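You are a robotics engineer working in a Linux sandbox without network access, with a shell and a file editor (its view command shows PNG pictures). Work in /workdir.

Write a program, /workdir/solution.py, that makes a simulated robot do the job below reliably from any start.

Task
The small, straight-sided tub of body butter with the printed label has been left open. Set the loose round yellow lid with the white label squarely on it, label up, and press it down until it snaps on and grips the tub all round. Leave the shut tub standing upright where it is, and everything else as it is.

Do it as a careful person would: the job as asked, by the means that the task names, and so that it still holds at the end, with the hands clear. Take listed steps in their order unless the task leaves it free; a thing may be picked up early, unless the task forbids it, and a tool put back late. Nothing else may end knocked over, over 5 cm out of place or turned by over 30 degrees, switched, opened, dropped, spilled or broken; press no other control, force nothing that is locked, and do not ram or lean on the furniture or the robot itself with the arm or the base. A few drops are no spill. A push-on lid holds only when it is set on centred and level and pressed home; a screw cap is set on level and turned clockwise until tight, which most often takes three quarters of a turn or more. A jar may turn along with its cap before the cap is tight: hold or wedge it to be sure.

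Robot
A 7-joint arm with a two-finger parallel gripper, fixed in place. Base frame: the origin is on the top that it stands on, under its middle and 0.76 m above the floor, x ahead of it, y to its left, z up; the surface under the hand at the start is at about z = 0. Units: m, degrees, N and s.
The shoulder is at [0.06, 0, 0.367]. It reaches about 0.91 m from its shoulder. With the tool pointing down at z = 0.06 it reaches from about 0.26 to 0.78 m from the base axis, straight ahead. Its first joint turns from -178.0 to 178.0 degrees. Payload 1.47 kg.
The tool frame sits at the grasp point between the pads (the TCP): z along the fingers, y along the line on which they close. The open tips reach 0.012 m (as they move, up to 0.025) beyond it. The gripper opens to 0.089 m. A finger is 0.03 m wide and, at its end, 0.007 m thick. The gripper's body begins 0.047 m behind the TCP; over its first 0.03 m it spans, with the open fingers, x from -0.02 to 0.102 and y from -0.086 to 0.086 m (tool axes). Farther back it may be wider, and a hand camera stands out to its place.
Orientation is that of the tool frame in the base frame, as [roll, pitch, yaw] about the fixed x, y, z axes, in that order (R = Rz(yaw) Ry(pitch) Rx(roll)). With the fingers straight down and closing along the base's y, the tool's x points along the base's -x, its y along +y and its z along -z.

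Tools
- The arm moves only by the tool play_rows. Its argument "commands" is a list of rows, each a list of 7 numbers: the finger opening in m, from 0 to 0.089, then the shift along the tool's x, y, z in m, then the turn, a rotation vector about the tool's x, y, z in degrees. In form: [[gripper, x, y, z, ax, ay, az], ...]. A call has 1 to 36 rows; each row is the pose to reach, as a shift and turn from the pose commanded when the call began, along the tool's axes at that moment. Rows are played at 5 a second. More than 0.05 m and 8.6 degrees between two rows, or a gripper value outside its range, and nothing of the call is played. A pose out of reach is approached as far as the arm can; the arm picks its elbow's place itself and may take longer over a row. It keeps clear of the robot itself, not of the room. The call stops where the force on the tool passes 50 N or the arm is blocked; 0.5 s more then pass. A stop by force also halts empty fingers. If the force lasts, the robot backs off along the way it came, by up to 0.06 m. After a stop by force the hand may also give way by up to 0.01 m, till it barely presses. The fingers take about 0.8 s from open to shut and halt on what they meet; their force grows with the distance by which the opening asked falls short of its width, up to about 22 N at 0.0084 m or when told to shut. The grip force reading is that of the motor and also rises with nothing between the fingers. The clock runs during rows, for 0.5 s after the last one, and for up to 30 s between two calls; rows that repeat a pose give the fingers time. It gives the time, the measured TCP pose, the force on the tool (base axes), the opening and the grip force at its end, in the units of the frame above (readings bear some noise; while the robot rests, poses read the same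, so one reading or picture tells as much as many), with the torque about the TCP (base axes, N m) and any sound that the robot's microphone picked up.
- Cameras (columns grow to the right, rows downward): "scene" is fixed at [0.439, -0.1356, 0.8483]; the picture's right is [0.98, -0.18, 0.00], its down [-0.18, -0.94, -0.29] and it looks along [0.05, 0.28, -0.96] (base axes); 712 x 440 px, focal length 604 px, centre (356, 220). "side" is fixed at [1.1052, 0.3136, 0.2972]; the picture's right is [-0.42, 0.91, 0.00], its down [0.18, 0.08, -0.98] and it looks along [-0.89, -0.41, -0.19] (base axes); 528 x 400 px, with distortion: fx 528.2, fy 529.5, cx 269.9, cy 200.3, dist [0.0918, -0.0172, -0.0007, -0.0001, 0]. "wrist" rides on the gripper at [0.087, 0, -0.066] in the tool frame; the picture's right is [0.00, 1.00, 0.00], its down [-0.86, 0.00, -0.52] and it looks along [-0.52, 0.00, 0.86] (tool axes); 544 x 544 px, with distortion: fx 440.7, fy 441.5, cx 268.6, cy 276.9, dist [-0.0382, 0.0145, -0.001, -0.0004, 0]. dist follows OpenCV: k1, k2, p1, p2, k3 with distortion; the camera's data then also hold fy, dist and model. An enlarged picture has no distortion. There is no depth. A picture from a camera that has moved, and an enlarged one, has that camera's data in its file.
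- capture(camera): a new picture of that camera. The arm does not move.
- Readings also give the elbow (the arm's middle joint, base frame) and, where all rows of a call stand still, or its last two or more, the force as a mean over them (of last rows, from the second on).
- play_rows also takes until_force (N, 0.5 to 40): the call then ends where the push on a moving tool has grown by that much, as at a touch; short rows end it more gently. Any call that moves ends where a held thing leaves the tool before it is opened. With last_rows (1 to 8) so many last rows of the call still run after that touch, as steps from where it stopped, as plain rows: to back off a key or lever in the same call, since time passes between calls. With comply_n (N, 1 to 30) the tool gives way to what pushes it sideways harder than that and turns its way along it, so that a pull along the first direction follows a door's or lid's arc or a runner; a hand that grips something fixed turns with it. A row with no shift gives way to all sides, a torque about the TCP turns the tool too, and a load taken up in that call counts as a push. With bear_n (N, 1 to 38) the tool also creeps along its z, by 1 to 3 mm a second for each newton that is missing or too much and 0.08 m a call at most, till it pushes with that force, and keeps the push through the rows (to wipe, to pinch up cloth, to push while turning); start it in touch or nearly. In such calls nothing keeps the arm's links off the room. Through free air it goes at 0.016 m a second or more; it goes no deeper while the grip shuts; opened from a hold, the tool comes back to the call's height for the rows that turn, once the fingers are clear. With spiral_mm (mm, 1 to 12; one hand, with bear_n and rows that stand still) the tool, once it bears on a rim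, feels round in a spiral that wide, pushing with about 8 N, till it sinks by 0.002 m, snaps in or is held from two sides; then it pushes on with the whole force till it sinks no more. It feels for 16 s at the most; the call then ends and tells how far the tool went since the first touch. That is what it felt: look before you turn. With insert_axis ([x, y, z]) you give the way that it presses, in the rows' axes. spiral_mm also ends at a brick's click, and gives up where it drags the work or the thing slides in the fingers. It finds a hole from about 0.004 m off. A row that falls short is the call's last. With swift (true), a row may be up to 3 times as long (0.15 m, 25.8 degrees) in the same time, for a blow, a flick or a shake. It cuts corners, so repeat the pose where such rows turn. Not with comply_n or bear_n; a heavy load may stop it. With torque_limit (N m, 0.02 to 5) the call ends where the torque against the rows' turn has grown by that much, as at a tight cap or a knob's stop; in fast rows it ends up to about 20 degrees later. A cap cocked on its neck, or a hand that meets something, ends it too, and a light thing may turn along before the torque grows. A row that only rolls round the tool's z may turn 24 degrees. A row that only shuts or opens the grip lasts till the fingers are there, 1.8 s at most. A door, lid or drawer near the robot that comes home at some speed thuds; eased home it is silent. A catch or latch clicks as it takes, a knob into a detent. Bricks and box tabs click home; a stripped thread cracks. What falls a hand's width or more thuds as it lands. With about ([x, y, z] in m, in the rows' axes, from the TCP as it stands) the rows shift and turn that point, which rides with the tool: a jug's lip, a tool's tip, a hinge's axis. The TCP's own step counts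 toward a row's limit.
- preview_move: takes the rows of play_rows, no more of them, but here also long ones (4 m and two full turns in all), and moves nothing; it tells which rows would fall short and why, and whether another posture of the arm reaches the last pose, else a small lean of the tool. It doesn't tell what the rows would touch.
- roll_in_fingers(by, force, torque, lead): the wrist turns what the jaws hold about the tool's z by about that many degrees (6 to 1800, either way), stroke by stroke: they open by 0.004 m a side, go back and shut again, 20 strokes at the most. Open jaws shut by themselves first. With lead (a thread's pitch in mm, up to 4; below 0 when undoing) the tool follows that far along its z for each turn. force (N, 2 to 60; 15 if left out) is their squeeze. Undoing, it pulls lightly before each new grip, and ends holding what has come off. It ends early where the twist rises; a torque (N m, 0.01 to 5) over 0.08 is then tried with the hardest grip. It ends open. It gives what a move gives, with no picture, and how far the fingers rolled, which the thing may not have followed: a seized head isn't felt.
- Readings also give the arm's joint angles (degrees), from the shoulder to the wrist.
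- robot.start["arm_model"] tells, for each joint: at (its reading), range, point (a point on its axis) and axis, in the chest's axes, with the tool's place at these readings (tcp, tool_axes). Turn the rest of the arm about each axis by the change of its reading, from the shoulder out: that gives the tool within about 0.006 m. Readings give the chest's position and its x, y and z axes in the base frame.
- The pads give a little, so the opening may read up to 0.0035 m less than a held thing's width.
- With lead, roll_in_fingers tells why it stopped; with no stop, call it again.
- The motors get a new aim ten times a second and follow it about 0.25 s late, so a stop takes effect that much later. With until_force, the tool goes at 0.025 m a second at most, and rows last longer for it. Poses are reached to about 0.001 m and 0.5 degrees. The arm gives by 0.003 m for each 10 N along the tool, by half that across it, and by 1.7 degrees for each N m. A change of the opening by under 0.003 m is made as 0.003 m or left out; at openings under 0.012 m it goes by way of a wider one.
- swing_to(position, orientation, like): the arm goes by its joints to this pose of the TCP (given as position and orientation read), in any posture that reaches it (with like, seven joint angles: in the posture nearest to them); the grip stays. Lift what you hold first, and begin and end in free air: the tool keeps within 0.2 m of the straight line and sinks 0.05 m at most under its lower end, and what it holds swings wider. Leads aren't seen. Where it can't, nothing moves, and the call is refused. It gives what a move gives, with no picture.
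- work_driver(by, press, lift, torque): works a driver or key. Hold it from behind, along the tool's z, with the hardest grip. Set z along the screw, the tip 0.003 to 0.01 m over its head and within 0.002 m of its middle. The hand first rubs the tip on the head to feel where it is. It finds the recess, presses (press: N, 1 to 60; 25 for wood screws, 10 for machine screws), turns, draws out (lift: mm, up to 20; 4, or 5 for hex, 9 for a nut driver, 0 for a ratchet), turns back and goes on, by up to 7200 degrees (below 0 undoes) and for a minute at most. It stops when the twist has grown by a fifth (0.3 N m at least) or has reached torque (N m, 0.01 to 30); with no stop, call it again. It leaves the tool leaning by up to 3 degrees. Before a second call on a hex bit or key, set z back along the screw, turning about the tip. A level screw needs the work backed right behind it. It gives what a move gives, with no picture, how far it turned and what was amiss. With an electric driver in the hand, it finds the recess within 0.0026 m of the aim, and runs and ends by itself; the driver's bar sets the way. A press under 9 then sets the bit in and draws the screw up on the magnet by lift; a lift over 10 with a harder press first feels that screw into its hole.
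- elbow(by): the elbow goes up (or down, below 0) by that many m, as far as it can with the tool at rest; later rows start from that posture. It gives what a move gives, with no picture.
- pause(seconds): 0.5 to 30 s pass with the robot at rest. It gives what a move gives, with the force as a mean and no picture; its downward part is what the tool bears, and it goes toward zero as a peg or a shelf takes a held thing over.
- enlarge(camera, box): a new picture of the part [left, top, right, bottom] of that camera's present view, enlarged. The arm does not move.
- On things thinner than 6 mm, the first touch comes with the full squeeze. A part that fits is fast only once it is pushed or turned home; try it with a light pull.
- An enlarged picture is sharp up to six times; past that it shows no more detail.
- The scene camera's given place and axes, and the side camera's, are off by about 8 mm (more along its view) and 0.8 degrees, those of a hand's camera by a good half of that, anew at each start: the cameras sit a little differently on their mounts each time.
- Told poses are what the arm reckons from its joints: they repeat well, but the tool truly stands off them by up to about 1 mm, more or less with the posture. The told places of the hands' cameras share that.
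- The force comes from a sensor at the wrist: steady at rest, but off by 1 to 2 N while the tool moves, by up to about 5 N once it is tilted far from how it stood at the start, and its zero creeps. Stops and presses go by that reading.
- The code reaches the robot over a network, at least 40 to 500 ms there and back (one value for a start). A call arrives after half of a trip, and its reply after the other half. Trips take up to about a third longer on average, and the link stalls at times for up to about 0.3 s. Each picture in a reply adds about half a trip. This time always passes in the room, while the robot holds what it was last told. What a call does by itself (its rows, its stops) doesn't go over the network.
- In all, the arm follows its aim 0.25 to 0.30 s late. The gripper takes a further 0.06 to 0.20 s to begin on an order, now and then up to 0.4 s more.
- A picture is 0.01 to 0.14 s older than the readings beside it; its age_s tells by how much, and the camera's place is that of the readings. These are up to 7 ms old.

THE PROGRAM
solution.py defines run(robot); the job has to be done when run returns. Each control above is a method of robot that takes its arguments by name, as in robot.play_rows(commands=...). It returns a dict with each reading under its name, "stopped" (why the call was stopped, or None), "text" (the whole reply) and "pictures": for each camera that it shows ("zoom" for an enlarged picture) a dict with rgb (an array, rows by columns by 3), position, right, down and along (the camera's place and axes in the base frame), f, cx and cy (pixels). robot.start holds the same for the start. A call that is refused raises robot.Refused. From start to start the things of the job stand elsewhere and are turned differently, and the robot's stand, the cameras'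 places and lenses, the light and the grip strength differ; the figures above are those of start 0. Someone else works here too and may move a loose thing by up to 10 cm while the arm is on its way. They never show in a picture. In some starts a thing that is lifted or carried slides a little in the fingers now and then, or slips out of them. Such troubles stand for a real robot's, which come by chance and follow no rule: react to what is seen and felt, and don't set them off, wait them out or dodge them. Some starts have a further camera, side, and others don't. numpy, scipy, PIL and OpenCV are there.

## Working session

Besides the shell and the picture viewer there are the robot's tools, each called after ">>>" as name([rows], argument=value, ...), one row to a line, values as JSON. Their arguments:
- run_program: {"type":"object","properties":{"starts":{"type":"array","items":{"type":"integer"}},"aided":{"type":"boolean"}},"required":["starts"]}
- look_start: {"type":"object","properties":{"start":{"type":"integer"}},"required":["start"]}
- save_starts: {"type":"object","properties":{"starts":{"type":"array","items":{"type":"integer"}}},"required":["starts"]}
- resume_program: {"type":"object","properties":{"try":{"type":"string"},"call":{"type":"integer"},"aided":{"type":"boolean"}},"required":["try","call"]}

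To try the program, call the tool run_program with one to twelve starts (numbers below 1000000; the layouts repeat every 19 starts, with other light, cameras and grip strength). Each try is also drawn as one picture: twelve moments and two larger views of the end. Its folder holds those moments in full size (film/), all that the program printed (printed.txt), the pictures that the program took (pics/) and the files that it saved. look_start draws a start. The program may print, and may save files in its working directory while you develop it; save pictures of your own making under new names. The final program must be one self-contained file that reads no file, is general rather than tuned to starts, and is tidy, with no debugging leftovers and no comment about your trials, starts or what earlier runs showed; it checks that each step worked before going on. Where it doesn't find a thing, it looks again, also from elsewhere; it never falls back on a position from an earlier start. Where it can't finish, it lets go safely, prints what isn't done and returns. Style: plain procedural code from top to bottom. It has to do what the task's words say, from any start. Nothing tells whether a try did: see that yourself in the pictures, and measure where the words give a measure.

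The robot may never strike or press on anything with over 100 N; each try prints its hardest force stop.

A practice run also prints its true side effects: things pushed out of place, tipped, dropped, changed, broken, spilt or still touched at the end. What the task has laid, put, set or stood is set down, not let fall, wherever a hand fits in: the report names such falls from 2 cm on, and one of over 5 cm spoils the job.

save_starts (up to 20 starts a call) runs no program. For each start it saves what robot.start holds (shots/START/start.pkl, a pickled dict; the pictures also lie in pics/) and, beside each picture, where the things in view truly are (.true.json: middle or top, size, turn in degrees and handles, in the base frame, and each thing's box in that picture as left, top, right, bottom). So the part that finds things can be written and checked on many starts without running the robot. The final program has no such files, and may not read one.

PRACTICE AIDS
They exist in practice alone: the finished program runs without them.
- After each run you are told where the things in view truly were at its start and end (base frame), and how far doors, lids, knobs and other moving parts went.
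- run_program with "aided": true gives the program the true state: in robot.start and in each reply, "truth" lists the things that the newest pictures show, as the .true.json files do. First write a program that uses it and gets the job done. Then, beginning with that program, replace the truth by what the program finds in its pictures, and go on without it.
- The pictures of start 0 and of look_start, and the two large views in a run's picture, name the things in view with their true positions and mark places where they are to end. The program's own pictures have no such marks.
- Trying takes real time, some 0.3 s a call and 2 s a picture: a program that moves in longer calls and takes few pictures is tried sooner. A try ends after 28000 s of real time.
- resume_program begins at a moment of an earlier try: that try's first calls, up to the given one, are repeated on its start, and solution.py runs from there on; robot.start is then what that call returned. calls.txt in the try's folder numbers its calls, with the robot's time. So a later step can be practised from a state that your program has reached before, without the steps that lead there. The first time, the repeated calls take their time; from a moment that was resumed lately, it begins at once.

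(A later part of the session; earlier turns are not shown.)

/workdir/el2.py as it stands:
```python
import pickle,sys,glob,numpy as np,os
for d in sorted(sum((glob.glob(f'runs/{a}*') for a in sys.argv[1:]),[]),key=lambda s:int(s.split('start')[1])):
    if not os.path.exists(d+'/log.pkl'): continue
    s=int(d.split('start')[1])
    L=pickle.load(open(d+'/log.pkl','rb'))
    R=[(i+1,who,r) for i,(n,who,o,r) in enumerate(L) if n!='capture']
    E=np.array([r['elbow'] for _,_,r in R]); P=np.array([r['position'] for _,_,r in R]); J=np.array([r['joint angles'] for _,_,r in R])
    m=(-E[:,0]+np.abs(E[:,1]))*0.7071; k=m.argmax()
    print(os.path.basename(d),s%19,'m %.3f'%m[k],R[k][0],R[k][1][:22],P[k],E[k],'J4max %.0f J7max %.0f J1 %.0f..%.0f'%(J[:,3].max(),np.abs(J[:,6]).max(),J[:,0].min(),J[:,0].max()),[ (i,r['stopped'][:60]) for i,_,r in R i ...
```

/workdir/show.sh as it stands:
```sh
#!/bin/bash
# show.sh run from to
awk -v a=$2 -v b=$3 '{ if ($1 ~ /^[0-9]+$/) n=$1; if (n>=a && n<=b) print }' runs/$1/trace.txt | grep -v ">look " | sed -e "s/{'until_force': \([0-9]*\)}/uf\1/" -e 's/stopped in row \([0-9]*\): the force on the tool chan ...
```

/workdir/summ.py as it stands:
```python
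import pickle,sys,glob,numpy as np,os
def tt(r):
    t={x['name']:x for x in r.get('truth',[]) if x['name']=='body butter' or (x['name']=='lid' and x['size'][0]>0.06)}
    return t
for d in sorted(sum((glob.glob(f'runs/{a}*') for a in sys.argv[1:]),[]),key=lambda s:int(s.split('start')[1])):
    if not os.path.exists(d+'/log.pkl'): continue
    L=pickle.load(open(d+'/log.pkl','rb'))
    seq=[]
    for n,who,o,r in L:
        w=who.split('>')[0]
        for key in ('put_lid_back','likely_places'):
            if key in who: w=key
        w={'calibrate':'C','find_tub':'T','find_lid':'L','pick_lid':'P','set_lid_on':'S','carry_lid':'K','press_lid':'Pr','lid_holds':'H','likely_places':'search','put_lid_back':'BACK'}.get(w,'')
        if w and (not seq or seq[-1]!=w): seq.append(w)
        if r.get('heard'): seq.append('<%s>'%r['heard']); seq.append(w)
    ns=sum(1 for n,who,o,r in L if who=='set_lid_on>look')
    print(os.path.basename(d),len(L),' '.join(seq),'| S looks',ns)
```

```bash
cd /workdir && cat core.py
```

```text
"""Set the yellow lid on the open tub of body butter and press it home.

Each round begins with a look at the lid. If it is not seated on the tub, it is picked up and set
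on; if it is, it is pressed in its middle and then tried with a light pull.
"""
import cv2
import numpy as np
from scipy.ndimage import gaussian_filter1d
from scipy.optimize import least_squares
from scipy.spatial.transform import Rotation

# The things (m). A lid's place is the middle of its underside, the tub's the middle of its rim.
LID_RADIUS, LID_HEIGHT = 0.036, 0.010
LABEL_HEIGHT = 0.0076
LABEL_BAND = (0.0222, 0.0255)       # inner and outer radius of the label's brown border
TUB_HEIGHT, MOUTH_RADIUS = 0.049, 0.0305
SEAT_HEIGHT = 0.0448                # the lid's underside when it lies loose on the tub
LEANING = 25                        # degrees: a lid tilted more is laid flat before it is set on

# The hand (m): openings, and how far the fingertips reach beyond the TCP with them.
OPEN, HOLD, SHUT = 0.089, 0.060, 0.0
TIP_OPEN, TIP_HOLD, TIP_SHUT = 0.012, 0.018, 0.025

# The arm (m): where its first axis stands, and how near to that the hand may come when it is raised.
COLUMN, ELBOW_ROOM = np.array([0.06, 0.0]), 0.32
CARRY_HEIGHT, LOOK_HEIGHT, SEARCH_HEIGHT = 0.105, 0.17, 0.28
LOOKOUTS = [(0.37, -0.26), (0.27, 0.32), (0.64, 0.23), (0.67, -0.12), (0.44, 0.08)]

UP = np.array([0.0, 0.0, 1.0])
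CELL = 0.002
ANGLES = np.linspace(0, 2 * np.pi, 240, endpoint=False)


# ---------------------------------------------------------------- cameras

def project(cam, points):
    """Pixels of points in the base frame; nan for those far outside the view."""
    d = np.asarray(points, float) - cam["position"]
    depth = d @ cam["along"]
    depth = np.where(depth > 0.01, depth, np.nan)
    x, y = d @ cam["right"] / depth, d @ cam["down"] / depth
    k1, k2, p1, p2, k3 = cam.get("dist", np.zeros(5))
    r2 = x * x + y * y
    r2 = np.where(r2 < 1.5, r2, np.nan)
    k = 1 + r2 * (k1 + r2 * (k2 + r2 * k3))
    u = x * k + 2 * p1 * x * y + p2 * (r2 + 2 * x * x)
    v = y * k + 2 * p2 * x * y + p1 * (r2 + 2 * y * y)
    return np.stack([cam["cx"] + cam["f"] * u, cam["cy"] + cam.get("fy", cam["f"]) * v], -1)


def rays(cam, pixels):
    """Directions in the base frame in which the camera sees these pixels."""
    matrix = np.array([[cam["f"], 0, cam["cx"]], [0, cam.get("fy", cam["f"]), cam["cy"]], [0, 0, 1]])
    dist = np.asarray(cam.get("dist", np.zeros(5)), float)
    xy = cv2.undistortPoints(np.asarray(pixels, float).reshape(-1, 1, 2), matrix, dist).reshape(-1, 2)
    return xy[:, :1] * cam["right"] + xy[:, 1:] * cam["down"] + cam["along"]


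def sample(image, pixels):
    """The image's values at a two-dimensional array of pixels; nan outside the image."""
    p = np.nan_to_num(pixels, nan=-99.0).astype(np.float32)
    return cv2.remap(image, p[..., 0], p[..., 1], cv2.INTER_LINEAR,
                     borderMode=cv2.BORDER_CONSTANT, borderValue=(np.nan,) * 3)


def camera_axes(cam):
    return np.stack([cam["right"], cam["down"], cam["along"]], 1)


def corrected(cam, error):
    """The picture with its camera shifted by error[:3] and turned by error[3:], in its own axes."""
    axes = camera_axes(cam)
    right, down, along = (axes @ Rotation.from_rotvec(error[3:]).as_matrix()).T
    return dict(cam, position=cam["position"] + axes @ error[:3], right=right, down=down, along=along)


def colours(cam):
    return cv2.GaussianBlur(cam["rgb"].astype(np.float32), (0, 0), 0.8)


def yellowness(rgb):
    return np.log((rgb[..., 0] + rgb[..., 1]) / 2 + 4) - np.log(rgb[..., 2] + 4)


def redness(rgb):
    return np.log(rgb[..., 0] + 4) - np.log(rgb[..., 1] + 4)


# ---------------------------------------------------------------- spotting the things from afar

def top_view(cam, z):
    """A grid on the level plane z, cut to what the camera sees, and the colours on it."""
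    x, y = np.meshgrid(np.arange(-0.1, 0.95, CELL), np.arange(-0.8, 0.8, CELL), indexing="ij")
    grid = np.stack([x, y, np.full_like(x, z)], -1)
    rgb = sample(colours(cam), project(cam, grid))
    seen = np.isfinite(rgb[..., 0])
    part = np.ix_(seen.any(1), seen.any(0)) if seen.any() else np.s_[:, :]
    return grid[part], rgb[part]


def ring_means(values, inner, outer, sectors=1):
    """For each cell of a top view, the mean over each sector of a ring around it."""
    n = int(outer / CELL) + 1
    a, b = np.mgrid[-n:n + 1, -n:n + 1] * CELL
    ring = (np.hypot(a, b) >= inner) & (np.hypot(a, b) <= outer)
    sector = np.floor(np.arctan2(a, b) / (2 * np.pi) % 1 * sectors)
    seen = np.isfinite(values).astype(np.float32)
    values = np.nan_to_num(values).astype(np.float32)
    means = []
    for k in range(sectors):
        kernel = (ring & (sector == k)).astype(np.float32)
        kernel /= kernel.sum()
        share = cv2.filter2D(seen, -1, kernel, borderType=cv2.BORDER_CONSTANT)
        total = cv2.filter2D(values, -1, kernel, borderType=cv2.BORDER_CONSTANT)
        means.append(np.where(share > 0.6, total / np.maximum(share, 0.6), np.nan))
    return np.array(means)


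def peaks(grid, score, least):
    """The places (x, y) of the two best scores above least, the best first."""
    score = np.nan_to_num(score, nan=-9.0)
    score[np.hypot(grid[..., 0], grid[..., 1]) > 0.85] = -9
    places = []
    while len(places) < 2 and score.max() > least:
        best = grid[np.unravel_index(score.argmax(), score.shape)]
        places.append(best[:2])
        score[np.linalg.norm(grid - best, axis=-1) < 0.05] = -9
    return places


def spot_lid(cam):
    """Places of yellow rings as large as the lid, with no yellow within or around them."""
    grid, rgb = top_view(cam, LID_HEIGHT)
    yellow = np.clip((yellowness(rgb) - 0.4) / 0.35, 0, 1) * (np.abs(redness(rgb) - 0.2) < 0.3)
    ring = np.sort(np.nan_to_num(ring_means(yellow, 0.028, 0.034, 8)), 0)[1:4].mean(0)
    return peaks(grid, ring - ring_means(yellow, 0, 0.018)[0] - ring_means(yellow, 0.042, 0.05)[0], 0.25)


def spot_tub(cam):
    """Places of even, cream-coloured discs as large as the tub's mouth."""
    grid, rgb = top_view(cam, TUB_HEIGHT - 0.008)
    yellow, red = yellowness(rgb), redness(rgb)
    quarters = ring_means(yellow, 0, 0.022, 4)
    around = np.sort(ring_means(yellow, 0.034, 0.044, 8), 0)
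    mean = ring_means(yellow, 0, 0.022)[0]
    spread = np.sqrt(np.maximum(ring_means(yellow ** 2, 0, 0.022)[0] - mean ** 2, 0))
    tint = ring_means(red, 0, 0.022)[0] - ring_means(red, 0.034, 0.044)[0]
    score = quarters.min(0) - around[5] - (around[5] - around[1]) - spread - np.abs(tint - 0.03)
    return peaks(grid, np.where(mean - around[3] < 0.5, score, np.nan), 0.04)


# ---------------------------------------------------------------- measuring them from close by

def spokes(normal):
    """Unit vectors all round a circle with this normal."""
    first = np.cross([0, 1, 0], normal)
    first /= np.linalg.norm(first)
    return np.outer(np.cos(ANGLES), first) + np.outer(np.sin(ANGLES), np.cross(normal, first))


def edge_pixels(cam, image, centre, normal, radius, reach):
    """On each spoke of a circle, the pixel within reach where the image brightens outward; or nan."""
    radii = radius + np.arange(-reach - 0.0008, reach + 0.00085, 0.0001)
    pixels = project(cam, centre + spokes(normal)[:, None] * radii[:, None])
    slope = gaussian_filter1d(sample(image, pixels), 2.5, axis=1, order=1, radius=8)
    slope, pixels = np.nan_to_num(slope[:, 8:-8], nan=-9.0), pixels[:, 8:-8]
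    n, k = np.arange(len(slope)), slope[:, 1:-1].argmax(1) + 1
    before, peak, after = slope[n, k - 1], slope[n, k], slope[n, k + 1]
    shift = 0.5 * (before - after) / np.minimum(before - 2 * peak + after, -1e-9)
    points = pixels[n, k] + shift[:, None] * (pixels[n, k + 1] - pixels[n, k - 1]) / 2
    good = (peak > np.maximum(before, after)) & (np.minimum(before, after) > 0)
    good &= peak > 0.2 * np.percentile(peak, 90)
    return np.where(good[:, None], points, np.nan)


def off_circle(cam, directions, centre, normal, radius):
    """By how many mm rays miss a circle, in its plane."""
    reach = (centre - cam["position"]) @ normal / (directions @ normal)
    points = cam["position"] + directions * reach[:, None]
    return (np.linalg.norm(points - centre, axis=1) - radius) * 1000


def fit_circle(cam, directions, radius, centre, normal, tolerance):
    """The centre and normal of the circle that the rays meet, and how many do so.

    A circle looks the same in two mirrored poses. The fit starts from the one in which a lid would
    rest on the table, or else from the more level one.
    """
    def likelihood(n):
        lowest = centre[2] - LABEL_HEIGHT * n[2] - LID_RADIUS * np.hypot(*n[:2])
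        return abs(lowest) < 0.005, n[2]

    def unpack(x):
        return x[:3], np.r_[x[3:], 1] / np.linalg.norm(np.r_[x[3:], 1])

    sight = (cam["position"] - centre) / np.linalg.norm(cam["position"] - centre)
    normal = max(normal, 2 * (normal @ sight) * sight - normal, key=likelihood)
    fit = least_squares(lambda x: off_circle(cam, directions, *unpack(x), radius),
                        np.r_[centre, normal[:2] / normal[2]], loss="cauchy", f_scale=tolerance,
                        x_scale=[0.001] * 3 + [0.02] * 2, max_nfev=60)
    return *unpack(fit.x), np.sum(np.abs(fit.fun) < 2 * tolerance)


def label_outlines(cam):
    """Rough centres and normals of the round holes in the picture's yellow areas."""
    rgb = colours(cam)
    yellow = ((yellowness(rgb) > 0.62) & (np.abs(redness(rgb) - 0.18) < 0.25)).astype(np.uint8)
    yellow = cv2.morphologyEx(yellow, cv2.MORPH_CLOSE, np.ones((3, 3)))
    contours, links = cv2.findContours(yellow, cv2.RETR_CCOMP, cv2.CHAIN_APPROX_NONE)
    outlines = []
    for k, contour in enumerate(contours):
        if links[0, k, 3] < 0 or cv2.contourArea(contour) < 1500:
            continue
        directions = rays(cam, contour[::3, 0])
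        flat = directions[:, :2] / -directions[:, 2:]
        a, b, c = np.linalg.lstsq(np.c_[2 * flat, np.ones(len(flat))], (flat ** 2).sum(1), rcond=None)[0]
        centre = cam["position"] + np.array([a, b, -1]) * LABEL_BAND[1] / np.sqrt(c + a * a + b * b)
        outlines.append(fit_circle(cam, directions, LABEL_BAND[1], centre, UP, 0.5)[:2])
    return outlines


def measure_lid(cam, expected=None):
    """The lid's place and normal from the middle line of its label's brown border, or None."""
    starts = label_outlines(cam)
    if expected is not None:
        starts.append((expected[0] + LABEL_HEIGHT * expected[1], expected[1]))
    green = np.ascontiguousarray(colours(cam)[..., 1])
    for centre, normal in starts:
        for reach in (0.003, 0.002, 0.001):
            line = (edge_pixels(cam, -green, centre, normal, LABEL_BAND[0], reach)
                    + edge_pixels(cam, green, centre, normal, LABEL_BAND[1], reach)) / 2
            line, hits = line[np.isfinite(line[:, 0])], 0
            if len(line) < len(ANGLES) / 4:
                break
            centre, normal, hits = fit_circle(cam, rays(cam, line), np.mean(LABEL_BAND), centre, normal, 0.2)
        if hits > len(ANGLES) / 2:
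            return centre - LABEL_HEIGHT * normal, normal
    return None


def measure_tub(cam, near):
    """The middle of the tub's rim, if it is in the picture within 2 cm of near (x, y); or None."""
    rgb = colours(cam)
    hidden = cv2.dilate((yellowness(rgb) > 0.62).astype(np.uint8), np.ones((7, 7))) > 0
    blue = np.where(hidden, np.nan, rgb[..., 2])
    shifts = np.mgrid[-20:21, -20:21, 0:1].reshape(3, -1).T * 0.001
    centres = np.r_[near[:2], TUB_HEIGHT] + shifts
    inside, outside = (sample(blue, project(cam, centres[:, None] + spokes(UP)[::2] * (MOUTH_RADIUS + d)))
                       for d in (-0.001, 0.001))
    contrast = np.nan_to_num(np.log((outside + 10) / (inside + 10)))
    centre = centres[np.clip(contrast, -0.1, 0.4).sum(1).argmax()]
    for reach in (0.002, 0.0012):
        edge = edge_pixels(cam, blue, centre, UP, MOUTH_RADIUS, reach)
        edge = edge[np.isfinite(edge[:, 0])]
        if len(edge) < len(ANGLES) / 4:
            return None
        edge = rays(cam, edge)
        fit = least_squares(lambda xy: off_circle(cam, edge, np.r_[xy, TUB_HEIGHT], UP, MOUTH_RADIUS),
                            centre[:2], loss="cauchy", f_scale=0.2, x_scale=0.001)
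        centre = np.r_[fit.x, TUB_HEIGHT]
    return centre if np.sum(np.abs(fit.fun) < 0.4) >= max(len(ANGLES) / 4, 0.6 * len(edge)) else None


def tilt(normal):
    return np.degrees(np.arccos(np.clip(normal[2], -1, 1)))


def middle(lid):
    return lid[0] + LID_HEIGHT / 2 * lid[1]


def seated(lid):
    return abs(lid[0][2] - SEAT_HEIGHT) < 0.0028 and tilt(lid[1]) < 2.5


# ---------------------------------------------------------------- moving the arm

def pose(arm):
    reading = arm["reading"]
    return np.array(reading["position"]), Rotation.from_euler("xyz", reading["orientation"], degrees=True)


def distance(place):
    return np.linalg.norm(place[:2] - COLUMN)


def bearing(place):
    return np.degrees(np.arctan2(place[1] - COLUMN[1], place[0] - COLUMN[0]))


def heading(yaw):
    return np.array([np.cos(np.radians(yaw)), np.sin(np.radians(yaw))])


def pointing_down(yaw):
    """The tool's orientation with the fingers down and the camera on the side of heading(yaw)."""
    return Rotation.from_euler("xyz", [180, 0, yaw], degrees=True)


def present_yaw(arm):
    """The tool's yaw, counted in the turn that the last joint is in."""
    reading = arm["reading"]
    about = bearing(reading["position"]) - reading["joint angles"][6]
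    return about + (reading["orientation"][2] - about + 180) % 360 - 180


def play(arm, rows, **options):
    carrying = holding(arm)
    arm["reading"] = arm["robot"].play_rows(commands=rows, **options)
    if carrying:
        arm["lid"] = pose(arm)[0][:2]


def go(arm, position, rotation=None, step=0.03, **options):
    """Move straight, by step a row, and come to rest; tell whether the tool got there unhindered."""
    here, turned = pose(arm)
    shift = turned.inv().apply(position - here)
    turn = np.zeros(3) if rotation is None else (turned.inv() * rotation).as_rotvec(degrees=True)
    count = int(np.clip(np.ceil(max(np.linalg.norm(shift) / step, np.linalg.norm(turn) / 8)), 1, 34))
    rows = [[arm["grip"], *(np.r_[shift, turn] * k / count).tolist()] for k in range(1, count + 1)]
    play(arm, rows + rows[-1:] * 2, **options)
    return not arm["reading"]["stopped"] and np.linalg.norm(pose(arm)[0] - position) < 0.005


def rise_to(arm, z):
    here = pose(arm)[0]
    if here[2] < z - 0.003:
        go(arm, np.r_[here[:2], z], step=0.015)


def sink_to(arm, z, step, force):
    """Go straight down, but only till the push has grown by force."""
    go(arm, np.r_[pose(arm)[0][:2], z], step=step, until_force=force)


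def travel(arm, xy, z, yaw):
    """Go round the robot's column to a place, fingers down; tell whether the tool got there.

    A raised hand stays away from the column, or the elbow would swing out behind the robot.
    """
    rise_to(arm, min(z, CARRY_HEIGHT))
    here = pose(arm)[0]
    nearest = np.interp(z, [0.10, 0.15], [0.2, ELBOW_ROOM])
    start = np.array([distance(here), bearing(here), here[2], present_yaw(arm)])
    change = np.array([max(distance(xy), nearest), bearing(xy), z, yaw]) - start
    legs = int(np.ceil(max(abs(change[1]) / 35, abs(change[3]) / 100, 1)))
    for leg in range(1, legs + 1):
        radius, angle, height, turn = start + change * leg / legs
        arrived = go(arm, np.r_[COLUMN + radius * heading(angle), height], pointing_down(turn))
    return arrived


def set_grip(arm, opening):
    if arm["grip"] != opening:
        arm["grip"] = opening
        play(arm, [[opening, 0, 0, 0, 0, 0, 0]] * 2)


def holding(arm):
    return arm["grip"] == HOLD and arm["reading"]["opening"] > HOLD + 0.003


def upward_force(arm):
    arm["reading"] = arm["robot"].pause(seconds=1.0)
    return arm["reading"].get("mean force", arm["reading"]["force"])[2]


def look(arm, camera="wrist"):
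    picture = arm["robot"].capture(camera=camera)["pictures"][camera]
    return corrected(picture, arm["camera error"]) if camera == "wrist" else picture


# ---------------------------------------------------------------- finding the things

def likely_places(arm, name, spot):
    """Where a thing was last seen, then whatever the cameras show of it from ever new lookouts."""
    if arm[name] is not None:
        yield arm[name]
    for lookout in [None, pose(arm)[0]] + LOOKOUTS:
        if lookout is not None:
            travel(arm, lookout, SEARCH_HEIGHT, bearing(lookout))
        for picture in [look(arm), look(arm, "scene")]:
            yield from spot(picture)


def find_lid(arm):
    """Bring the hand over the lid and return the lid's place and normal.

    Each place is viewed from three sides, since a lid that leans shows its label to one side only.
    """
    for place in likely_places(arm, "lid", spot_lid):
        for turn in (0, 120, -120):
            travel(arm, place, LOOK_HEIGHT, bearing(place) + turn)
            lid = measure_lid(look(arm))
            if lid:
                arm["lid"] = lid[0][:2]
                return lid
    raise RuntimeError("the lid is nowhere to be seen with its label up")


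def see_tub(arm, picture, place):
    """The middle of the tub's rim, if the picture shows it at this place or any other; or None."""
    for near in [place] + spot_tub(picture):
        tub = measure_tub(picture, near)
        if tub is not None:
            arm["tub"] = tub[:2]
            return tub
    return None


def find_tub(arm):
    """Bring the empty hand over the open tub and note where it stands."""
    for place in likely_places(arm, "tub", spot_tub):
        travel(arm, place, LOOK_HEIGHT, bearing(place))
        if see_tub(arm, look(arm), place) is not None:
            return
    raise RuntimeError("the open tub is nowhere to be seen")


def calibrate(arm):
    """Work out how the hand's camera sits on its mount from views of the lid lying on the table."""
    def misfit(x, views):
        terms = [x[:3] / 0.008, x[3:6] / 0.01]
        for cam, (place, normal) in views:
            true = corrected(cam, x[:6])
            turn = camera_axes(true) @ camera_axes(cam).T
            terms.append((true["position"] + turn @ (place - cam["position"]) - [*x[6:], 0]) / 0.0003)
            terms.append((turn @ normal)[:2] / 0.003)
        return np.concatenate(terms)

    for _ in range(4):
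        place = find_lid(arm)[0]
        views = []
        for turn, z in [(45, 0.13), (-45, 0.13), (0, 0.15), (0, 0.085)]:
            travel(arm, place, z, bearing(place) + turn)
            picture = look(arm)
            lid = measure_lid(picture)
            if not lid or np.linalg.norm(lid[0] - place) > 0.03:
                break
            views.append((picture, lid))
        else:
            fit = least_squares(misfit, np.r_[np.zeros(6), place[:2]], x_scale=0.001, args=(views,))
            if np.abs(fit.fun).max() < 5:
                arm["camera error"], arm["free place"] = fit.x[:6], fit.x[6:]
                return
    raise RuntimeError("the views of the lid do not agree with each other")


# ---------------------------------------------------------------- the steps of the job

def grasp_yaws(arm, cam, lid):
    """Yaws for taking the lid, those with the most room for fingers and camera first.

    A lid that leans is taken with the camera in front of its label.
    """
    place, normal = lid
    if tilt(normal) > LEANING:
        x, y = np.transpose([place[:2] - arm["tub"], normal[:2]])
        turns = (np.degrees(np.arctan2(y, x)) - bearing(place) + 180) % 360 - 180
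        return bearing(place) + np.clip(turns, -170, 170)
    along, across = np.meshgrid(np.linspace(-0.02, 0.02, 15), np.linspace(0.043, 0.064, 8))
    along, across = np.vstack([along, along]), np.vstack([across, -across])
    yaws = bearing(place) + np.arange(-90, 91, 15)
    image, patches = np.log(colours(cam) + 20), []
    for yaw in yaws:
        xy = place[:2] + along[..., None] * heading(yaw) + across[..., None] * heading(yaw + 90)
        patches.append(sample(image, project(cam, np.dstack([xy, np.zeros_like(along)]))))
    bare = np.nanmedian(np.reshape(patches, (-1, 3)), 0)
    costs = []
    for yaw, patch in zip(yaws, patches):
        cost = np.mean(np.abs(patch - bare).max(-1) > 0.25) + abs(yaw - bearing(place)) / 2000
        cost += 5 * abs(normal[:2] @ heading(yaw + 90))
        if place[2] < TUB_HEIGHT - 0.015:
            for part in (0.06 * heading(yaw + 90), 0.06 * heading(yaw - 90), 0.05 * heading(yaw)):
                cost += 20 * max(0, 0.075 - np.linalg.norm(place[:2] + part - arm["tub"]))
        costs.append(cost)
    return yaws[np.argsort(costs)]


def straddle_lid(arm, lid, yaw):
    """Lower the open fingers on both sides of the lid; tell whether it is between them."""
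    if not travel(arm, lid[0], max(lid[0][2] + 0.05, 0.09), yaw):
        return False
    seen = measure_lid(look(arm))
    if not seen or np.linalg.norm(middle(seen) - middle(lid)) > 0.008:
        return False
    if abs(seen[1][:2] @ heading(yaw + 90)) > 0.4:
        return False
    grasp = np.r_[middle(seen)[:2], max(middle(seen)[2] - 0.004, 0.001) + TIP_HOLD]
    for gap, step in [(0.015, 0.004), (0, 0.0015)]:
        if not go(arm, grasp + gap * UP, pointing_down(yaw), step, until_force=4):
            return False
    seen = measure_lid(look(arm), seen)
    return bool(seen) and np.linalg.norm((middle(seen) - pose(arm)[0])[:2]) < 0.005


def pick_lid(arm, lid):
    """Take the lid by its edge and lift it."""
    yaws = grasp_yaws(arm, look(arm), lid)
    yaw = next((y for y in yaws if all(abs(y - bad) > 20 for bad in arm["bad yaws"])), yaws[0])
    arm["bad yaws"].append(yaw)
    if straddle_lid(arm, lid, yaw):
        set_grip(arm, HOLD)
    if holding(arm):
        arm["bad yaws"].clear()
        rise_to(arm, CARRY_HEIGHT)


def put_lid_back(arm):
    """Lay the held lid on the table where it first lay."""
    travel(arm, arm["free place"], CARRY_HEIGHT, bearing(arm["free place"]))
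    sink_to(arm, TIP_HOLD + 0.001, 0.003, 12)
    set_grip(arm, OPEN)


def aim_lid(arm, lid, place, normal):
    """The tool's pose that brings the held lid to this place and normal."""
    here, turned = pose(arm)
    turn = Rotation.align_vectors([normal], [lid[1]])[0]
    return place - turn.apply(lid[0] - here), turn * turned


def guide_lid(arm, lid, path):
    """Lead the held lid gently along a path of (place, normal, step); tell whether it is still held."""
    poses = [(*aim_lid(arm, lid, place, normal), step) for place, normal, step in path]
    for position, rotation, step in poses:
        if holding(arm):
            go(arm, position, rotation, step, until_force=3)
    return holding(arm)


def carry_lid(arm):
    """Bring the held lid over the tub's place; tell whether it got there.

    It crosses the rim low: from higher up it would turn over if it slipped and struck the rim.
    """
    away = pose(arm)[0][:2] - arm["tub"]
    if np.linalg.norm(away) > 0.08:
        travel(arm, arm["tub"] + 0.08 * away / np.linalg.norm(away), CARRY_HEIGHT, bearing(arm["tub"]))
    if not holding(arm):
        return False
    lid = measure_lid(look(arm))
    if not lid or tilt(lid[1]) > LEANING:
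        put_lid_back(arm)
        return False
    path = [(lid[0][:2], 0.007), (arm["tub"], 0.007), (arm["tub"], 0.035)]
    return guide_lid(arm, lid, [(np.r_[xy, TUB_HEIGHT + up], UP, 0.005) for xy, up in path])


def set_lid_on(arm):
    """Set the lid that is held over the tub onto it, and let go of it if it is seated.

    The lid fits more closely than the arm can aim. So its far edge is dipped beyond the rim and
    drawn back against the tub, which centres the two, and only then is it lowered level.
    """
    picture = look(arm)
    lid, tub = measure_lid(picture), see_tub(arm, picture, arm["tub"])
    if tub is None:
        put_lid_back(arm)
        find_tub(arm)
        return
    if not lid or np.linalg.norm((tub - lid[0])[:2]) > 0.006:
        return
    ahead = np.r_[heading(present_yaw(arm)), 0]
    dipped = UP + 0.11 * ahead
    path = [(0.0025, 0.008, dipped, 0.004), (0.0025, 0.0005, dipped, 0.0006),
            (-0.002, 0.0005, dipped, 0.0006), (-0.003, SEAT_HEIGHT - TUB_HEIGHT, UP, 0.0004)]
    if not guide_lid(arm, lid, [(tub + out * ahead + up * UP, normal, step) for out, up, normal, step in path]):
        return
    lid = measure_lid(look(arm))
    if lid and seated(lid):
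        set_grip(arm, OPEN)


def press_lid(arm, lid, force):
    """Press the lid's middle with the shut fingertips; tell whether it was pressed."""
    touch = lid[0] + (LID_HEIGHT + TIP_SHUT) * UP
    set_grip(arm, SHUT)
    go(arm, touch + 0.015 * UP, pointing_down(present_yaw(arm)), step=0.015)
    go(arm, touch + 0.003 * UP, step=0.002, until_force=3)
    seen = measure_lid(look(arm), lid)
    centred = bool(seen) and seated(seen) and np.linalg.norm(seen[0][:2] - pose(arm)[0][:2]) < 0.003
    if centred:
        sink_to(arm, touch[2] - 0.024, 0.0008, force)
    go(arm, touch + 0.02 * UP, step=0.008)
    set_grip(arm, OPEN)
    return centred


def lid_holds(arm):
    """Pull lightly at the lid; tell whether the tub's weight comes with it."""
    lid = measure_lid(look(arm))
    if not lid or not seated(lid) or not straddle_lid(arm, lid, present_yaw(arm)):
        return False
    unloaded = upward_force(arm)
    set_grip(arm, HOLD)
    here = pose(arm)[0]
    go(arm, here + 0.004 * UP, step=0.002)
    weight = unloaded - upward_force(arm)
    sink_to(arm, here[2] - 0.001, 0.0006, 4)
    set_grip(arm, OPEN)
    print(f"At a light pull the lid bears {weight:.1f} N.")
    return weight > 0.9


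def shut_tub(arm):
    arm["reading"] = arm["robot"].elbow(by=0.2)
    calibrate(arm)
    find_tub(arm)
    force = 20
    for _ in range(20):
        if holding(arm):
            if carry_lid(arm):
                set_lid_on(arm)
            continue
        set_grip(arm, OPEN)
        lid = find_lid(arm)
        if not seated(lid):
            pick_lid(arm, lid)
        elif press_lid(arm, lid, force):
            if lid_holds(arm) and seated(find_lid(arm)):
                return
            force = 30
    raise RuntimeError("the lid would not go on and hold")


def run(robot):
    scene = robot.start["pictures"]["scene"]
    arm = {"robot": robot, "reading": robot.start, "grip": OPEN, "camera error": np.zeros(6),
           "lid": next(iter(spot_lid(scene)), None), "tub": next(iter(spot_tub(scene)), None),
           "bad yaws": []}
    try:
        shut_tub(arm)
        print("Done: the lid is snapped onto the tub.")
    except (RuntimeError, robot.Refused) as trouble:
        print(f"Not done: the tub is not shut, because {trouble}.")
        if holding(arm):
            put_lid_back(arm)
        set_grip(arm, OPEN)
        travel(arm, pose(arm)[0], LOOK_HEIGHT, present_yaw(arm))
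```

```bash
cd /workdir && python summ.py 024; python el2.py 024; ls
```

```text
024_start1 92 C T L P K L P K BACK L P K S L Pr <snap> Pr H L | S looks 2
024_start3 75 C T L P K L P K S L Pr <snap> Pr H L | S looks 2
024_start7 119 C T L P K L P K BACK L P L P L P K L P K S L Pr <snap> Pr H L | S looks 2
024_start12 63 C T L P K L search | S looks 0
024_start15 93 C T L P K L P K BACK L P K S L Pr <snap> Pr H L | S looks 2
024_start17 90 C T L P K L P K BACK L P K S L Pr <snap> Pr H L | S looks 2
024_start1 1 m -0.032 1 <module> [ 0.3625 -0.2569  0.2989] [0.057  0.012  0.6639] J4max 135 J7max 138 J1 -47..7 []
024_start3 3 m -0.018 1 <module> [ 0.4492 -0.1116  0.3241] [0.0611 0.0351 0.663 ] J4max 130 J7max 158 J1 -46..-0 [(26, 'stopped in row 5: the held thing left the tool; the commande')]
024_start7 7 m 0.125 118 find_lid>travel>go [0.365  0.0968 0.1704] [-0.0021  0.1751  0.599 ] J4max 175 J7max 116 J1 24..132 [(70, 'stopped in row 4: the held thing left the tool; the commande')]
024_start12 12 m 0.011 50 find_lid>likely_places [0.269  0.3195 0.2803] [0.003  0.0179 0.6588] J4max 145 J7max 153 J1 -34..27 []
024_start15 15 m 0.081 47 find_lid>travel>go [0.2937 0.2192 0.1701] [0.0709 0.1849 0.6   ] J4max 175 J7max 149 J1 -17..104 []
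024_start17 17 m 0.025 67 find_lid>travel>go [0.3592 0.1141 0.171 ] [ 0.1072 -0.1431  0.624 ] J4max 167 J7max 147 J1 -94..-16 []
core.py
core_v1.py
core_v2.py
core_v3.py
core_v4.py
devtail.py
el.py
el2.py
ends.py
ends021.png
exp1.py
exp2.py
exp3.py
exp4.py
exp5.py
exp_head.py
explore_tail.py
fit.py
geo.py
jt.py
mont.py
pics
runs
shots
show.sh
solution.py
start0
summ.py
t1.py
t10.py
t2.py
t3.py
t4.py
t5.py
t6.py
t7.py
t8.py
t9.py
tile.py
tr.py
trace.txt
truth.py
vis.py
```

```bash
cd /workdir && cat runs/024_start7/printed.txt | head -30; ./show.sh 024_start7 20 100 200
```

```text
dropped at 0.051 [([0.291, 0.113, 0.034], 60)]
At a light pull the lid bears 1.8 N.
Done: the lid is snapped onto the tub.
       = grasp_yaws [ 98. 113.  83. 128.]
 21 pick_lid>straddle_lid>t>go  28.5 [0.2341,0.2342,0.0895] [180.0,-0.1,98.4] [-0.2,0.3,-0.3] 0.0888   b[0.291,0.074,0.025]/0 l[0.233,0.233,0.005]/0 
       = lid [ 2.3390e+02  2.3396e+02 -5.0000e-02] tilt [-0.04 -0.03]
 23 pick_lid>straddle_lid>go uf4 32.4 [0.2345,0.234,0.0343] [179.9,-0.2,98.4] [0.2,-0.2,-0.2] 0.0888   b[0.291,0.074,0.025]/0 l[0.233,0.233,0.005]/0 
 24 pick_lid>straddle_lid>go uf4 35.6 [0.2345,0.2343,0.0192] [-179.9,0.3,98.4] [0.0,0.0,-0.5] 0.0888   b[0.291,0.074,0.025]/0 l[0.233,0.233,0.005]/0 
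       = lid [233.84 233.53  -0.  ] tilt [-0.05 -0.02]
 26 pick_lid>set_grip  37.1 [0.2344,0.2343,0.0193] [-179.9,0.2,98.4] [0.0,0.0,-0.1] 0.0713   b[0.291,0.074,0.025]/0 l[0.234,0.233,0.005]/0 
 27 pick_lid>rise_to>go  39.4 [0.2339,0.2342,0.1047] [-179.9,0.3,98.4] [0.0,0.3,-1.0] 0.0713   b[0.291,0.074,0.025]/0 l[0.234,0.234,0.09]/0 
 28 carry_lid>t>go  42.6 [0.2736,0.1221,0.0747] [179.9,0.0,17.6] [-0.2,0.0,-0.4] 0.0713   b[0.291,0.074,0.025]/0 l[0.273,0.122,0.06]/0 
 29 carry_lid>set_grip  44.0 [0.2736,0.1221,0.0747] [179.9,0.0,17.6] [0.0,0.0,-0.3] 0.0888   b[0.291,0.074,0.025]/0 l[0.291,0.113,0.034]/60 
 30 find_lid>t>rise_to>go  45.6 [0.2735,0.1221,0.1053] [179.9,0.0,17.6] [-0.3,-0.1,-0.6] 0.0888   b[0.291,0.074,0.025]/0 l[0.291,0.113,0.034]/60 
 31 find_lid>t>go  47.4 [0.3378,0.1589,0.1701] [-180.0,-0.4,30.0] [0.1,0.0,-0.6] 0.0888   b[0.291,0.074,0.025]/0 l[0.291,0.113,0.034]/60 
       = lid [287.37 116.59  30.48] tilt [ 37.45 -22.53]
       = grasp_yaws [ 95. -31.]
 34 pick_lid>straddle_lid>t>go  50.4 [0.287,0.1164,0.0911] [-179.7,0.0,95.0] [0.1,0.1,-0.3] 0.0888   b[0.291,0.074,0.025]/0 l[0.291,0.113,0.034]/60 
       = lid [291.26 109.09  31.32] tilt [ 1.81 49.74]
 36 pick_lid>straddle_lid>go uf4 53.1 [0.291,0.1133,0.0626] [179.9,0.2,95.1] [0.2,0.0,-0.6] 0.0888   b[0.291,0.074,0.025]/0 l[0.291,0.113,0.034]/60 
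 37 pick_lid>straddle_lid>go uf4 56.1 [0.292,0.114,0.047] [179.9,0.2,95.1] [0.3,-0.1,-0.6] 0.0888   b[0.291,0.074,0.025]/0 l[0.291,0.113,0.034]/60 
       = lid [291.17 108.88  31.28] tilt [ 1.83 49.72]
 39 pick_lid>set_grip  57.6 [0.292,0.1137,0.0469] [-180.0,-0.1,95.1] [0.0,0.0,-0.6] 0.0715   b[0.291,0.074,0.025]/0 l[0.292,0.113,0.034]/60 
 40 pick_lid>rise_to>go  59.5 [0.2923,0.1136,0.1055] [-180.0,-0.1,95.1] [0.0,-0.1,-0.7] 0.0715   b[0.291,0.074,0.025]/0 l[0.292,0.113,0.092]/60 
       = lid [292.95 109.69  89.13] tilt [-5.07 32.83]
 42 carry_lid>put_lid_back>t>go  61.8 [0.2325,0.2343,0.1049] [180.0,0.1,53.5] [0.1,-0.2,-0.5] 0.0715   b[0.291,0.074,0.025]/0 l[0.232,0.233,0.092]/60 
 43 carry_lid>put_lid_back>sink_to>go uf12 66.7 [0.2328,0.2339,0.0465] [180.0,0.1,53.6] [0.0,-0.1,-0.3] 0.0715  stopped in row 22: the force on the tool changed by as much as was ask b[0.291,0.074,0.0
 44 carry_lid>carry_lid>put_lid_back>set_grip  68.1 [0.2328,0.2339,0.0464] [180.0,0.1,53.5] [-0.3,-0.3,-0.3] 0.0883   b[0.291,0.074,0.025]/0 l[0.213,0.216,0.005]/0 
 45 find_lid>t>rise_to>go  69.9 [0.2327,0.2329,0.1051] [180.0,0.1,53.5] [0.1,0.2,-0.9] 0.0883   b[0.291,0.074,0.025]/0 l[0.213,0.216,0.005]/0 
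 46 find_lid>t>go  71.5 [0.2504,0.2572,0.1702] [180.0,-0.2,53.6] [0.1,0.3,-0.5] 0.0883   b[0.291,0.074,0.025]/0 l[0.213,0.216,0.005]/0 
       = lid [213.49 216.77   0.25] tilt [-0.01 -0.02]
       = grasp_yaws [ 85. 100. 115. 130.]
 49 pick_lid>straddle_lid>t>go  73.5 [0.2132,0.2173,0.0896] [-179.9,-0.1,84.8] [0.2,0.0,-0.6] 0.0883   b[0.291,0.074,0.025]/0 l[0.213,0.216,0.005]/0 
       = lid [ 2.1308e+02  2.1651e+02 -2.0000e-01] tilt [ 0.01 -0.02]
 51 pick_lid>straddle_lid>go uf4 76.2 [0.2133,0.2166,0.0554] [-179.9,-0.1,84.7] [-0.1,0.1,-0.3] 0.0883   b[0.291,0.074,0.025]/0 l[0.213,0.216,0.005]/0 out of reach,approached as far as the arm can: ro
 52 find_lid>t>rise_to>go  78.0 [0.2135,0.2164,0.1054] [-179.9,-0.1,84.7] [0.3,0.0,-0.8] 0.0883   b[0.291,0.074,0.025]/0 l[0.213,0.216,0.005]/0 
 53 find_lid>t>go  79.8 [0.2447,0.2622,0.1705] [179.8,0.3,54.7] [0.0,-0.2,-0.8] 0.0883   b[0.291,0.074,0.025]/0 l[0.213,0.216,0.005]/0 
       = lid [2.1315e+02 2.1656e+02 1.5000e-01] tilt [ 0.01 -0.  ]
       = grasp_yaws [ 85. 100. 115. 130.]
 56 pick_lid>straddle_lid>t>go  82.6 [0.2128,0.2162,0.0896] [-180.0,0.1,114.5] [-0.1,0.2,-0.8] 0.0883   b[0.291,0.074,0.025]/0 l[0.213,0.216,0.005]/0 
       = lid [2.1308e+02 2.1673e+02 5.0000e-02] tilt [-0.02 -0.02]
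 58 pick_lid>straddle_lid>go uf4 85.5 [0.2135,0.2168,0.049] [179.8,-0.3,114.9] [0.0,0.3,-0.7] 0.0883   b[0.291,0.074,0.025]/0 l[0.213,0.216,0.005]/0 out of reach,approached as far as the arm can: row 
 59 find_lid>t>rise_to>go  87.3 [0.2132,0.2174,0.105] [179.8,-0.3,115.0] [-0.2,0.2,-0.5] 0.0883   b[0.291,0.074,0.025]/0 l[0.213,0.216,0.005]/0 
 60 find_lid>t>go  90.0 [0.2451,0.2616,0.17] [179.8,0.0,54.7] [-0.4,0.0,-0.4] 0.0883   b[0.291,0.074,0.025]/0 l[0.213,0.216,0.005]/0 
       = lid [ 2.1304e+02  2.1637e+02 -1.0000e-01] tilt [0.05 0.15]
       = grasp_yaws [ 85. 100. 115. 130.]
 63 pick_lid>straddle_lid>t>go  93.6 [0.2125,0.2155,0.0898] [179.9,-0.2,144.5] [0.2,0.5,-0.3] 0.0883   b[0.291,0.074,0.025]/0 l[0.213,0.216,0.005]/0 
       = lid [ 2.1288e+02  2.1646e+02 -6.0000e-02] tilt [-0.05 -0.07]
 65 pick_lid>straddle_lid>go uf4 97.5 [0.2125,0.2164,0.0345] [-179.6,-0.1,144.6] [-0.1,-0.1,-0.6] 0.0883   b[0.291,0.074,0.025]/0 l[0.213,0.216,0.005]/0 
 66 pick_lid>straddle_lid>go uf4 100.7 [0.2131,0.2173,0.0184] [179.8,0.2,145.0] [-0.3,0.3,-0.7] 0.0883   b[0.291,0.074,0.025]/0 l[0.213,0.216,0.005]/0 
       = lid [ 2.1303e+02  2.1649e+02 -6.0000e-02] tilt [-0.06 -0.07]
 68 pick_lid>set_grip  102.2 [0.2132,0.2173,0.0189] [179.9,0.1,145.0] [-0.3,0.0,3.5] 0.0708   b[0.291,0.074,0.025]/0 l[0.213,0.217,0.005]/0 
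 69 pick_lid>rise_to>go  104.4 [0.2131,0.2168,0.105] [179.8,0.2,145.0] [-0.1,0.2,-0.7] 0.0703   b[0.291,0.074,0.025]/0 l[0.213,0.217,0.091]/0 
 70 carry_lid>carry_lid>t>go  105.5 [0.2226,0.203,0.1049] [179.8,0.1,120.0] [-0.4,0.1,-0.4] 0.0595  stopped in row 4: the held thing left the tool; the commanded pose is  b[0.291,0.074,0.025]/0 l[0.23
 71 carry_lid>carry_lid>t>go  109.1 [0.2529,0.1451,0.1046] [-179.8,0.0,18.0] [-0.5,0.5,-0.6] 0.0595   b[0.291,0.074,0.025]/0 l[0.236,0.233,0.005]/0 
 72 set_grip  110.5 [0.253,0.1451,0.1045] [-179.8,0.0,18.0] [-0.4,0.5,-0.7] 0.0883   b[0.291,0.074,0.025]/0 l[0.236,0.233,0.005]/0 
 73 find_lid>t>go  112.5 [0.2594,0.2498,0.1705] [179.8,0.0,51.2] [-0.6,0.5,-0.6] 0.0883   b[0.291,0.074,0.025]/0 l[0.236,0.233,0.005]/0 
       = lid [2.3622e+02 2.3381e+02 4.0000e-02] tilt [0.1  0.05]
       = grasp_yaws [ 98. 113. 128.  83.]
 76 pick_lid>straddle_lid>t>go  114.9 [0.2365,0.2326,0.0897] [-179.9,0.2,98.1] [-0.3,0.3,-0.5] 0.0883   b[0.291,0.074,0.025]/0 l[0.236,0.233,0.005]/0 
       = lid [ 2.3612e+02  2.3387e+02 -1.2000e-01] tilt [ 0.03 -0.06]
 78 pick_lid>straddle_lid>go uf4 118.8 [0.2359,0.2349,0.0339] [180.0,-0.2,98.0] [-0.2,0.7,-0.6] 0.0883   b[0.291,0.074,0.025]/0 l[0.236,0.233,0.005]/0 
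 79 pick_lid>straddle_lid>go uf4 121.9 [0.2359,0.234,0.0196] [180.0,-0.2,98.0] [-0.2,0.2,-0.9] 0.0883   b[0.291,0.074,0.025]/0 l[0.236,0.233,0.005]/0 
       = lid [ 2.3618e+02  2.3388e+02 -1.8000e-01] tilt [-0.03 -0.01]
 81 pick_lid>set_grip  123.4 [0.2359,0.234,0.0198] [180.0,-0.2,98.1] [-0.1,0.3,-0.9] 0.072   b[0.291,0.074,0.025]/0 l[0.236,0.233,0.005]/0 
 82 pick_lid>rise_to>go  125.6 [0.2361,0.2347,0.1048] [180.0,-0.2,98.0] [-0.5,0.0,-0.9] 0.072   b[0.291,0.074,0.025]/0 l[0.236,0.234,0.09]/0 
 83 carry_lid>carry_lid>t>go  128.8 [0.2648,0.1494,0.1047] [179.9,0.1,17.7] [0.1,0.6,-1.0] 0.072   b[0.291,0.074,0.025]/0 l[0.264,0.149,0.09]/0 
       = lid [264.94 149.26  85.07] tilt [0.32 0.19]
 85 carry_lid>carry_lid>guide_lid>go uf3 131.1 [0.2649,0.1498,0.076] [179.7,-0.3,17.7] [-0.1,0.3,-0.6] 0.072   b[0.291,0.074,0.025]/0 l[0.264,0.149,0.061]/0 
 86 carry_lid>carry_lid>guide_lid>go uf3 135.3 [0.2913,0.0754,0.0751] [-179.9,-0.5,17.8] [-0.4,0.4,-1.2] 0.072   b[0.291,0.074,0.025]/0 l[0.291,0.075,0.06]/0 
 87 carry_lid>carry_lid>guide_lid>go uf3 137.5 [0.2911,0.074,0.104] [179.9,0.1,17.8] [-0.1,0.7,-0.8] 0.072   b[0.291,0.074,0.025]/0 l[0.291,0.074,0.089]/0 
       = lid [290.99  74.33  84.23] tilt [0.31 0.16]
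       = spot_tub []
       = tub [291.26  74.53  49.  ]
 89 set_lid_on>guide_lid>go uf3 140.2 [0.2958,0.0764,0.0766] [-179.9,5.8,17.7] [-0.2,0.7,-1.1] 0.0713   b[0.291,0.074,0.025]/0 l[0.294,0.076,0.062]/6 
 90 set_lid_on>guide_lid>go uf3 143.8 [0.2954,0.0753,0.0691] [-179.9,5.9,17.7] [-0.4,0.2,-0.9] 0.0713   b[0.291,0.074,0.025]/0 l[0.294,0.075,0.054]/6 
 91 set_lid_on>guide_lid>go uf3 146.2 [0.2917,0.0737,0.069] [179.7,6.1,17.6] [0.0,0.9,-1.4] 0.0713   b[0.29,0.073,0.025]/0 l[0.29,0.073,0.054]/6 
 92 set_lid_on>guide_lid>go uf3 150.0 [0.2883,0.0733,0.0646] [-179.8,0.2,18.0] [-0.2,0.1,-0.5] 0.0713   b[0.288,0.073,0.025]/0 l[0.288,0.073,0.05]/0 
       = lid [288.12  73.55  44.67] tilt [ 0.47 -0.03]
 94 set_lid_on>set_grip  151.5 [0.2883,0.0733,0.0646] [-179.8,0.2,18.0] [-0.4,0.6,-0.8] 0.0888   b[0.288,0.073,0.025]/0 l[0.288,0.073,0.049]/0 
 95 find_lid>t>rise_to>go  153.3 [0.288,0.073,0.1051] [-179.8,0.1,17.9] [-0.2,0.3,-0.7] 0.0888   b[0.288,0.073,0.025]/0 l[0.288,0.073,0.049]/0 
 96 find_lid>t>go  155.2 [0.3647,0.0984,0.1699] [180.0,-0.4,17.9] [-0.4,0.6,-0.6] 0.0888   b[0.288,0.073,0.025]/0 l[0.288,0.073,0.049]/0 
       = lid [287.93  73.44  44.82] tilt [0.11 0.05]
 98 press_lid>set_grip  157.1 [0.3645,0.0983,0.1697] [180.0,-0.4,17.9] [-0.4,0.6,-0.8] 0.0   b[0.288,0.073,0.025]/0 l[0.288,0.073,0.049]/0 
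 99 press_lid>go  159.7 [0.2878,0.0732,0.0953] [179.8,0.3,18.0] [-0.1,0.3,-0.8] 0.0   b[0.288,0.073,0.025]/0 l[0.288,0.073,0.049]/0 
100 press_lid>go uf3 162.1 [0.2877,0.0736,0.0833] [179.8,0.3,18.0] [0.0,0.7,-0.7] 0.0   b[0.288,0.073,0.025]/0 l[0.288,0.073,0.049]/0 
```

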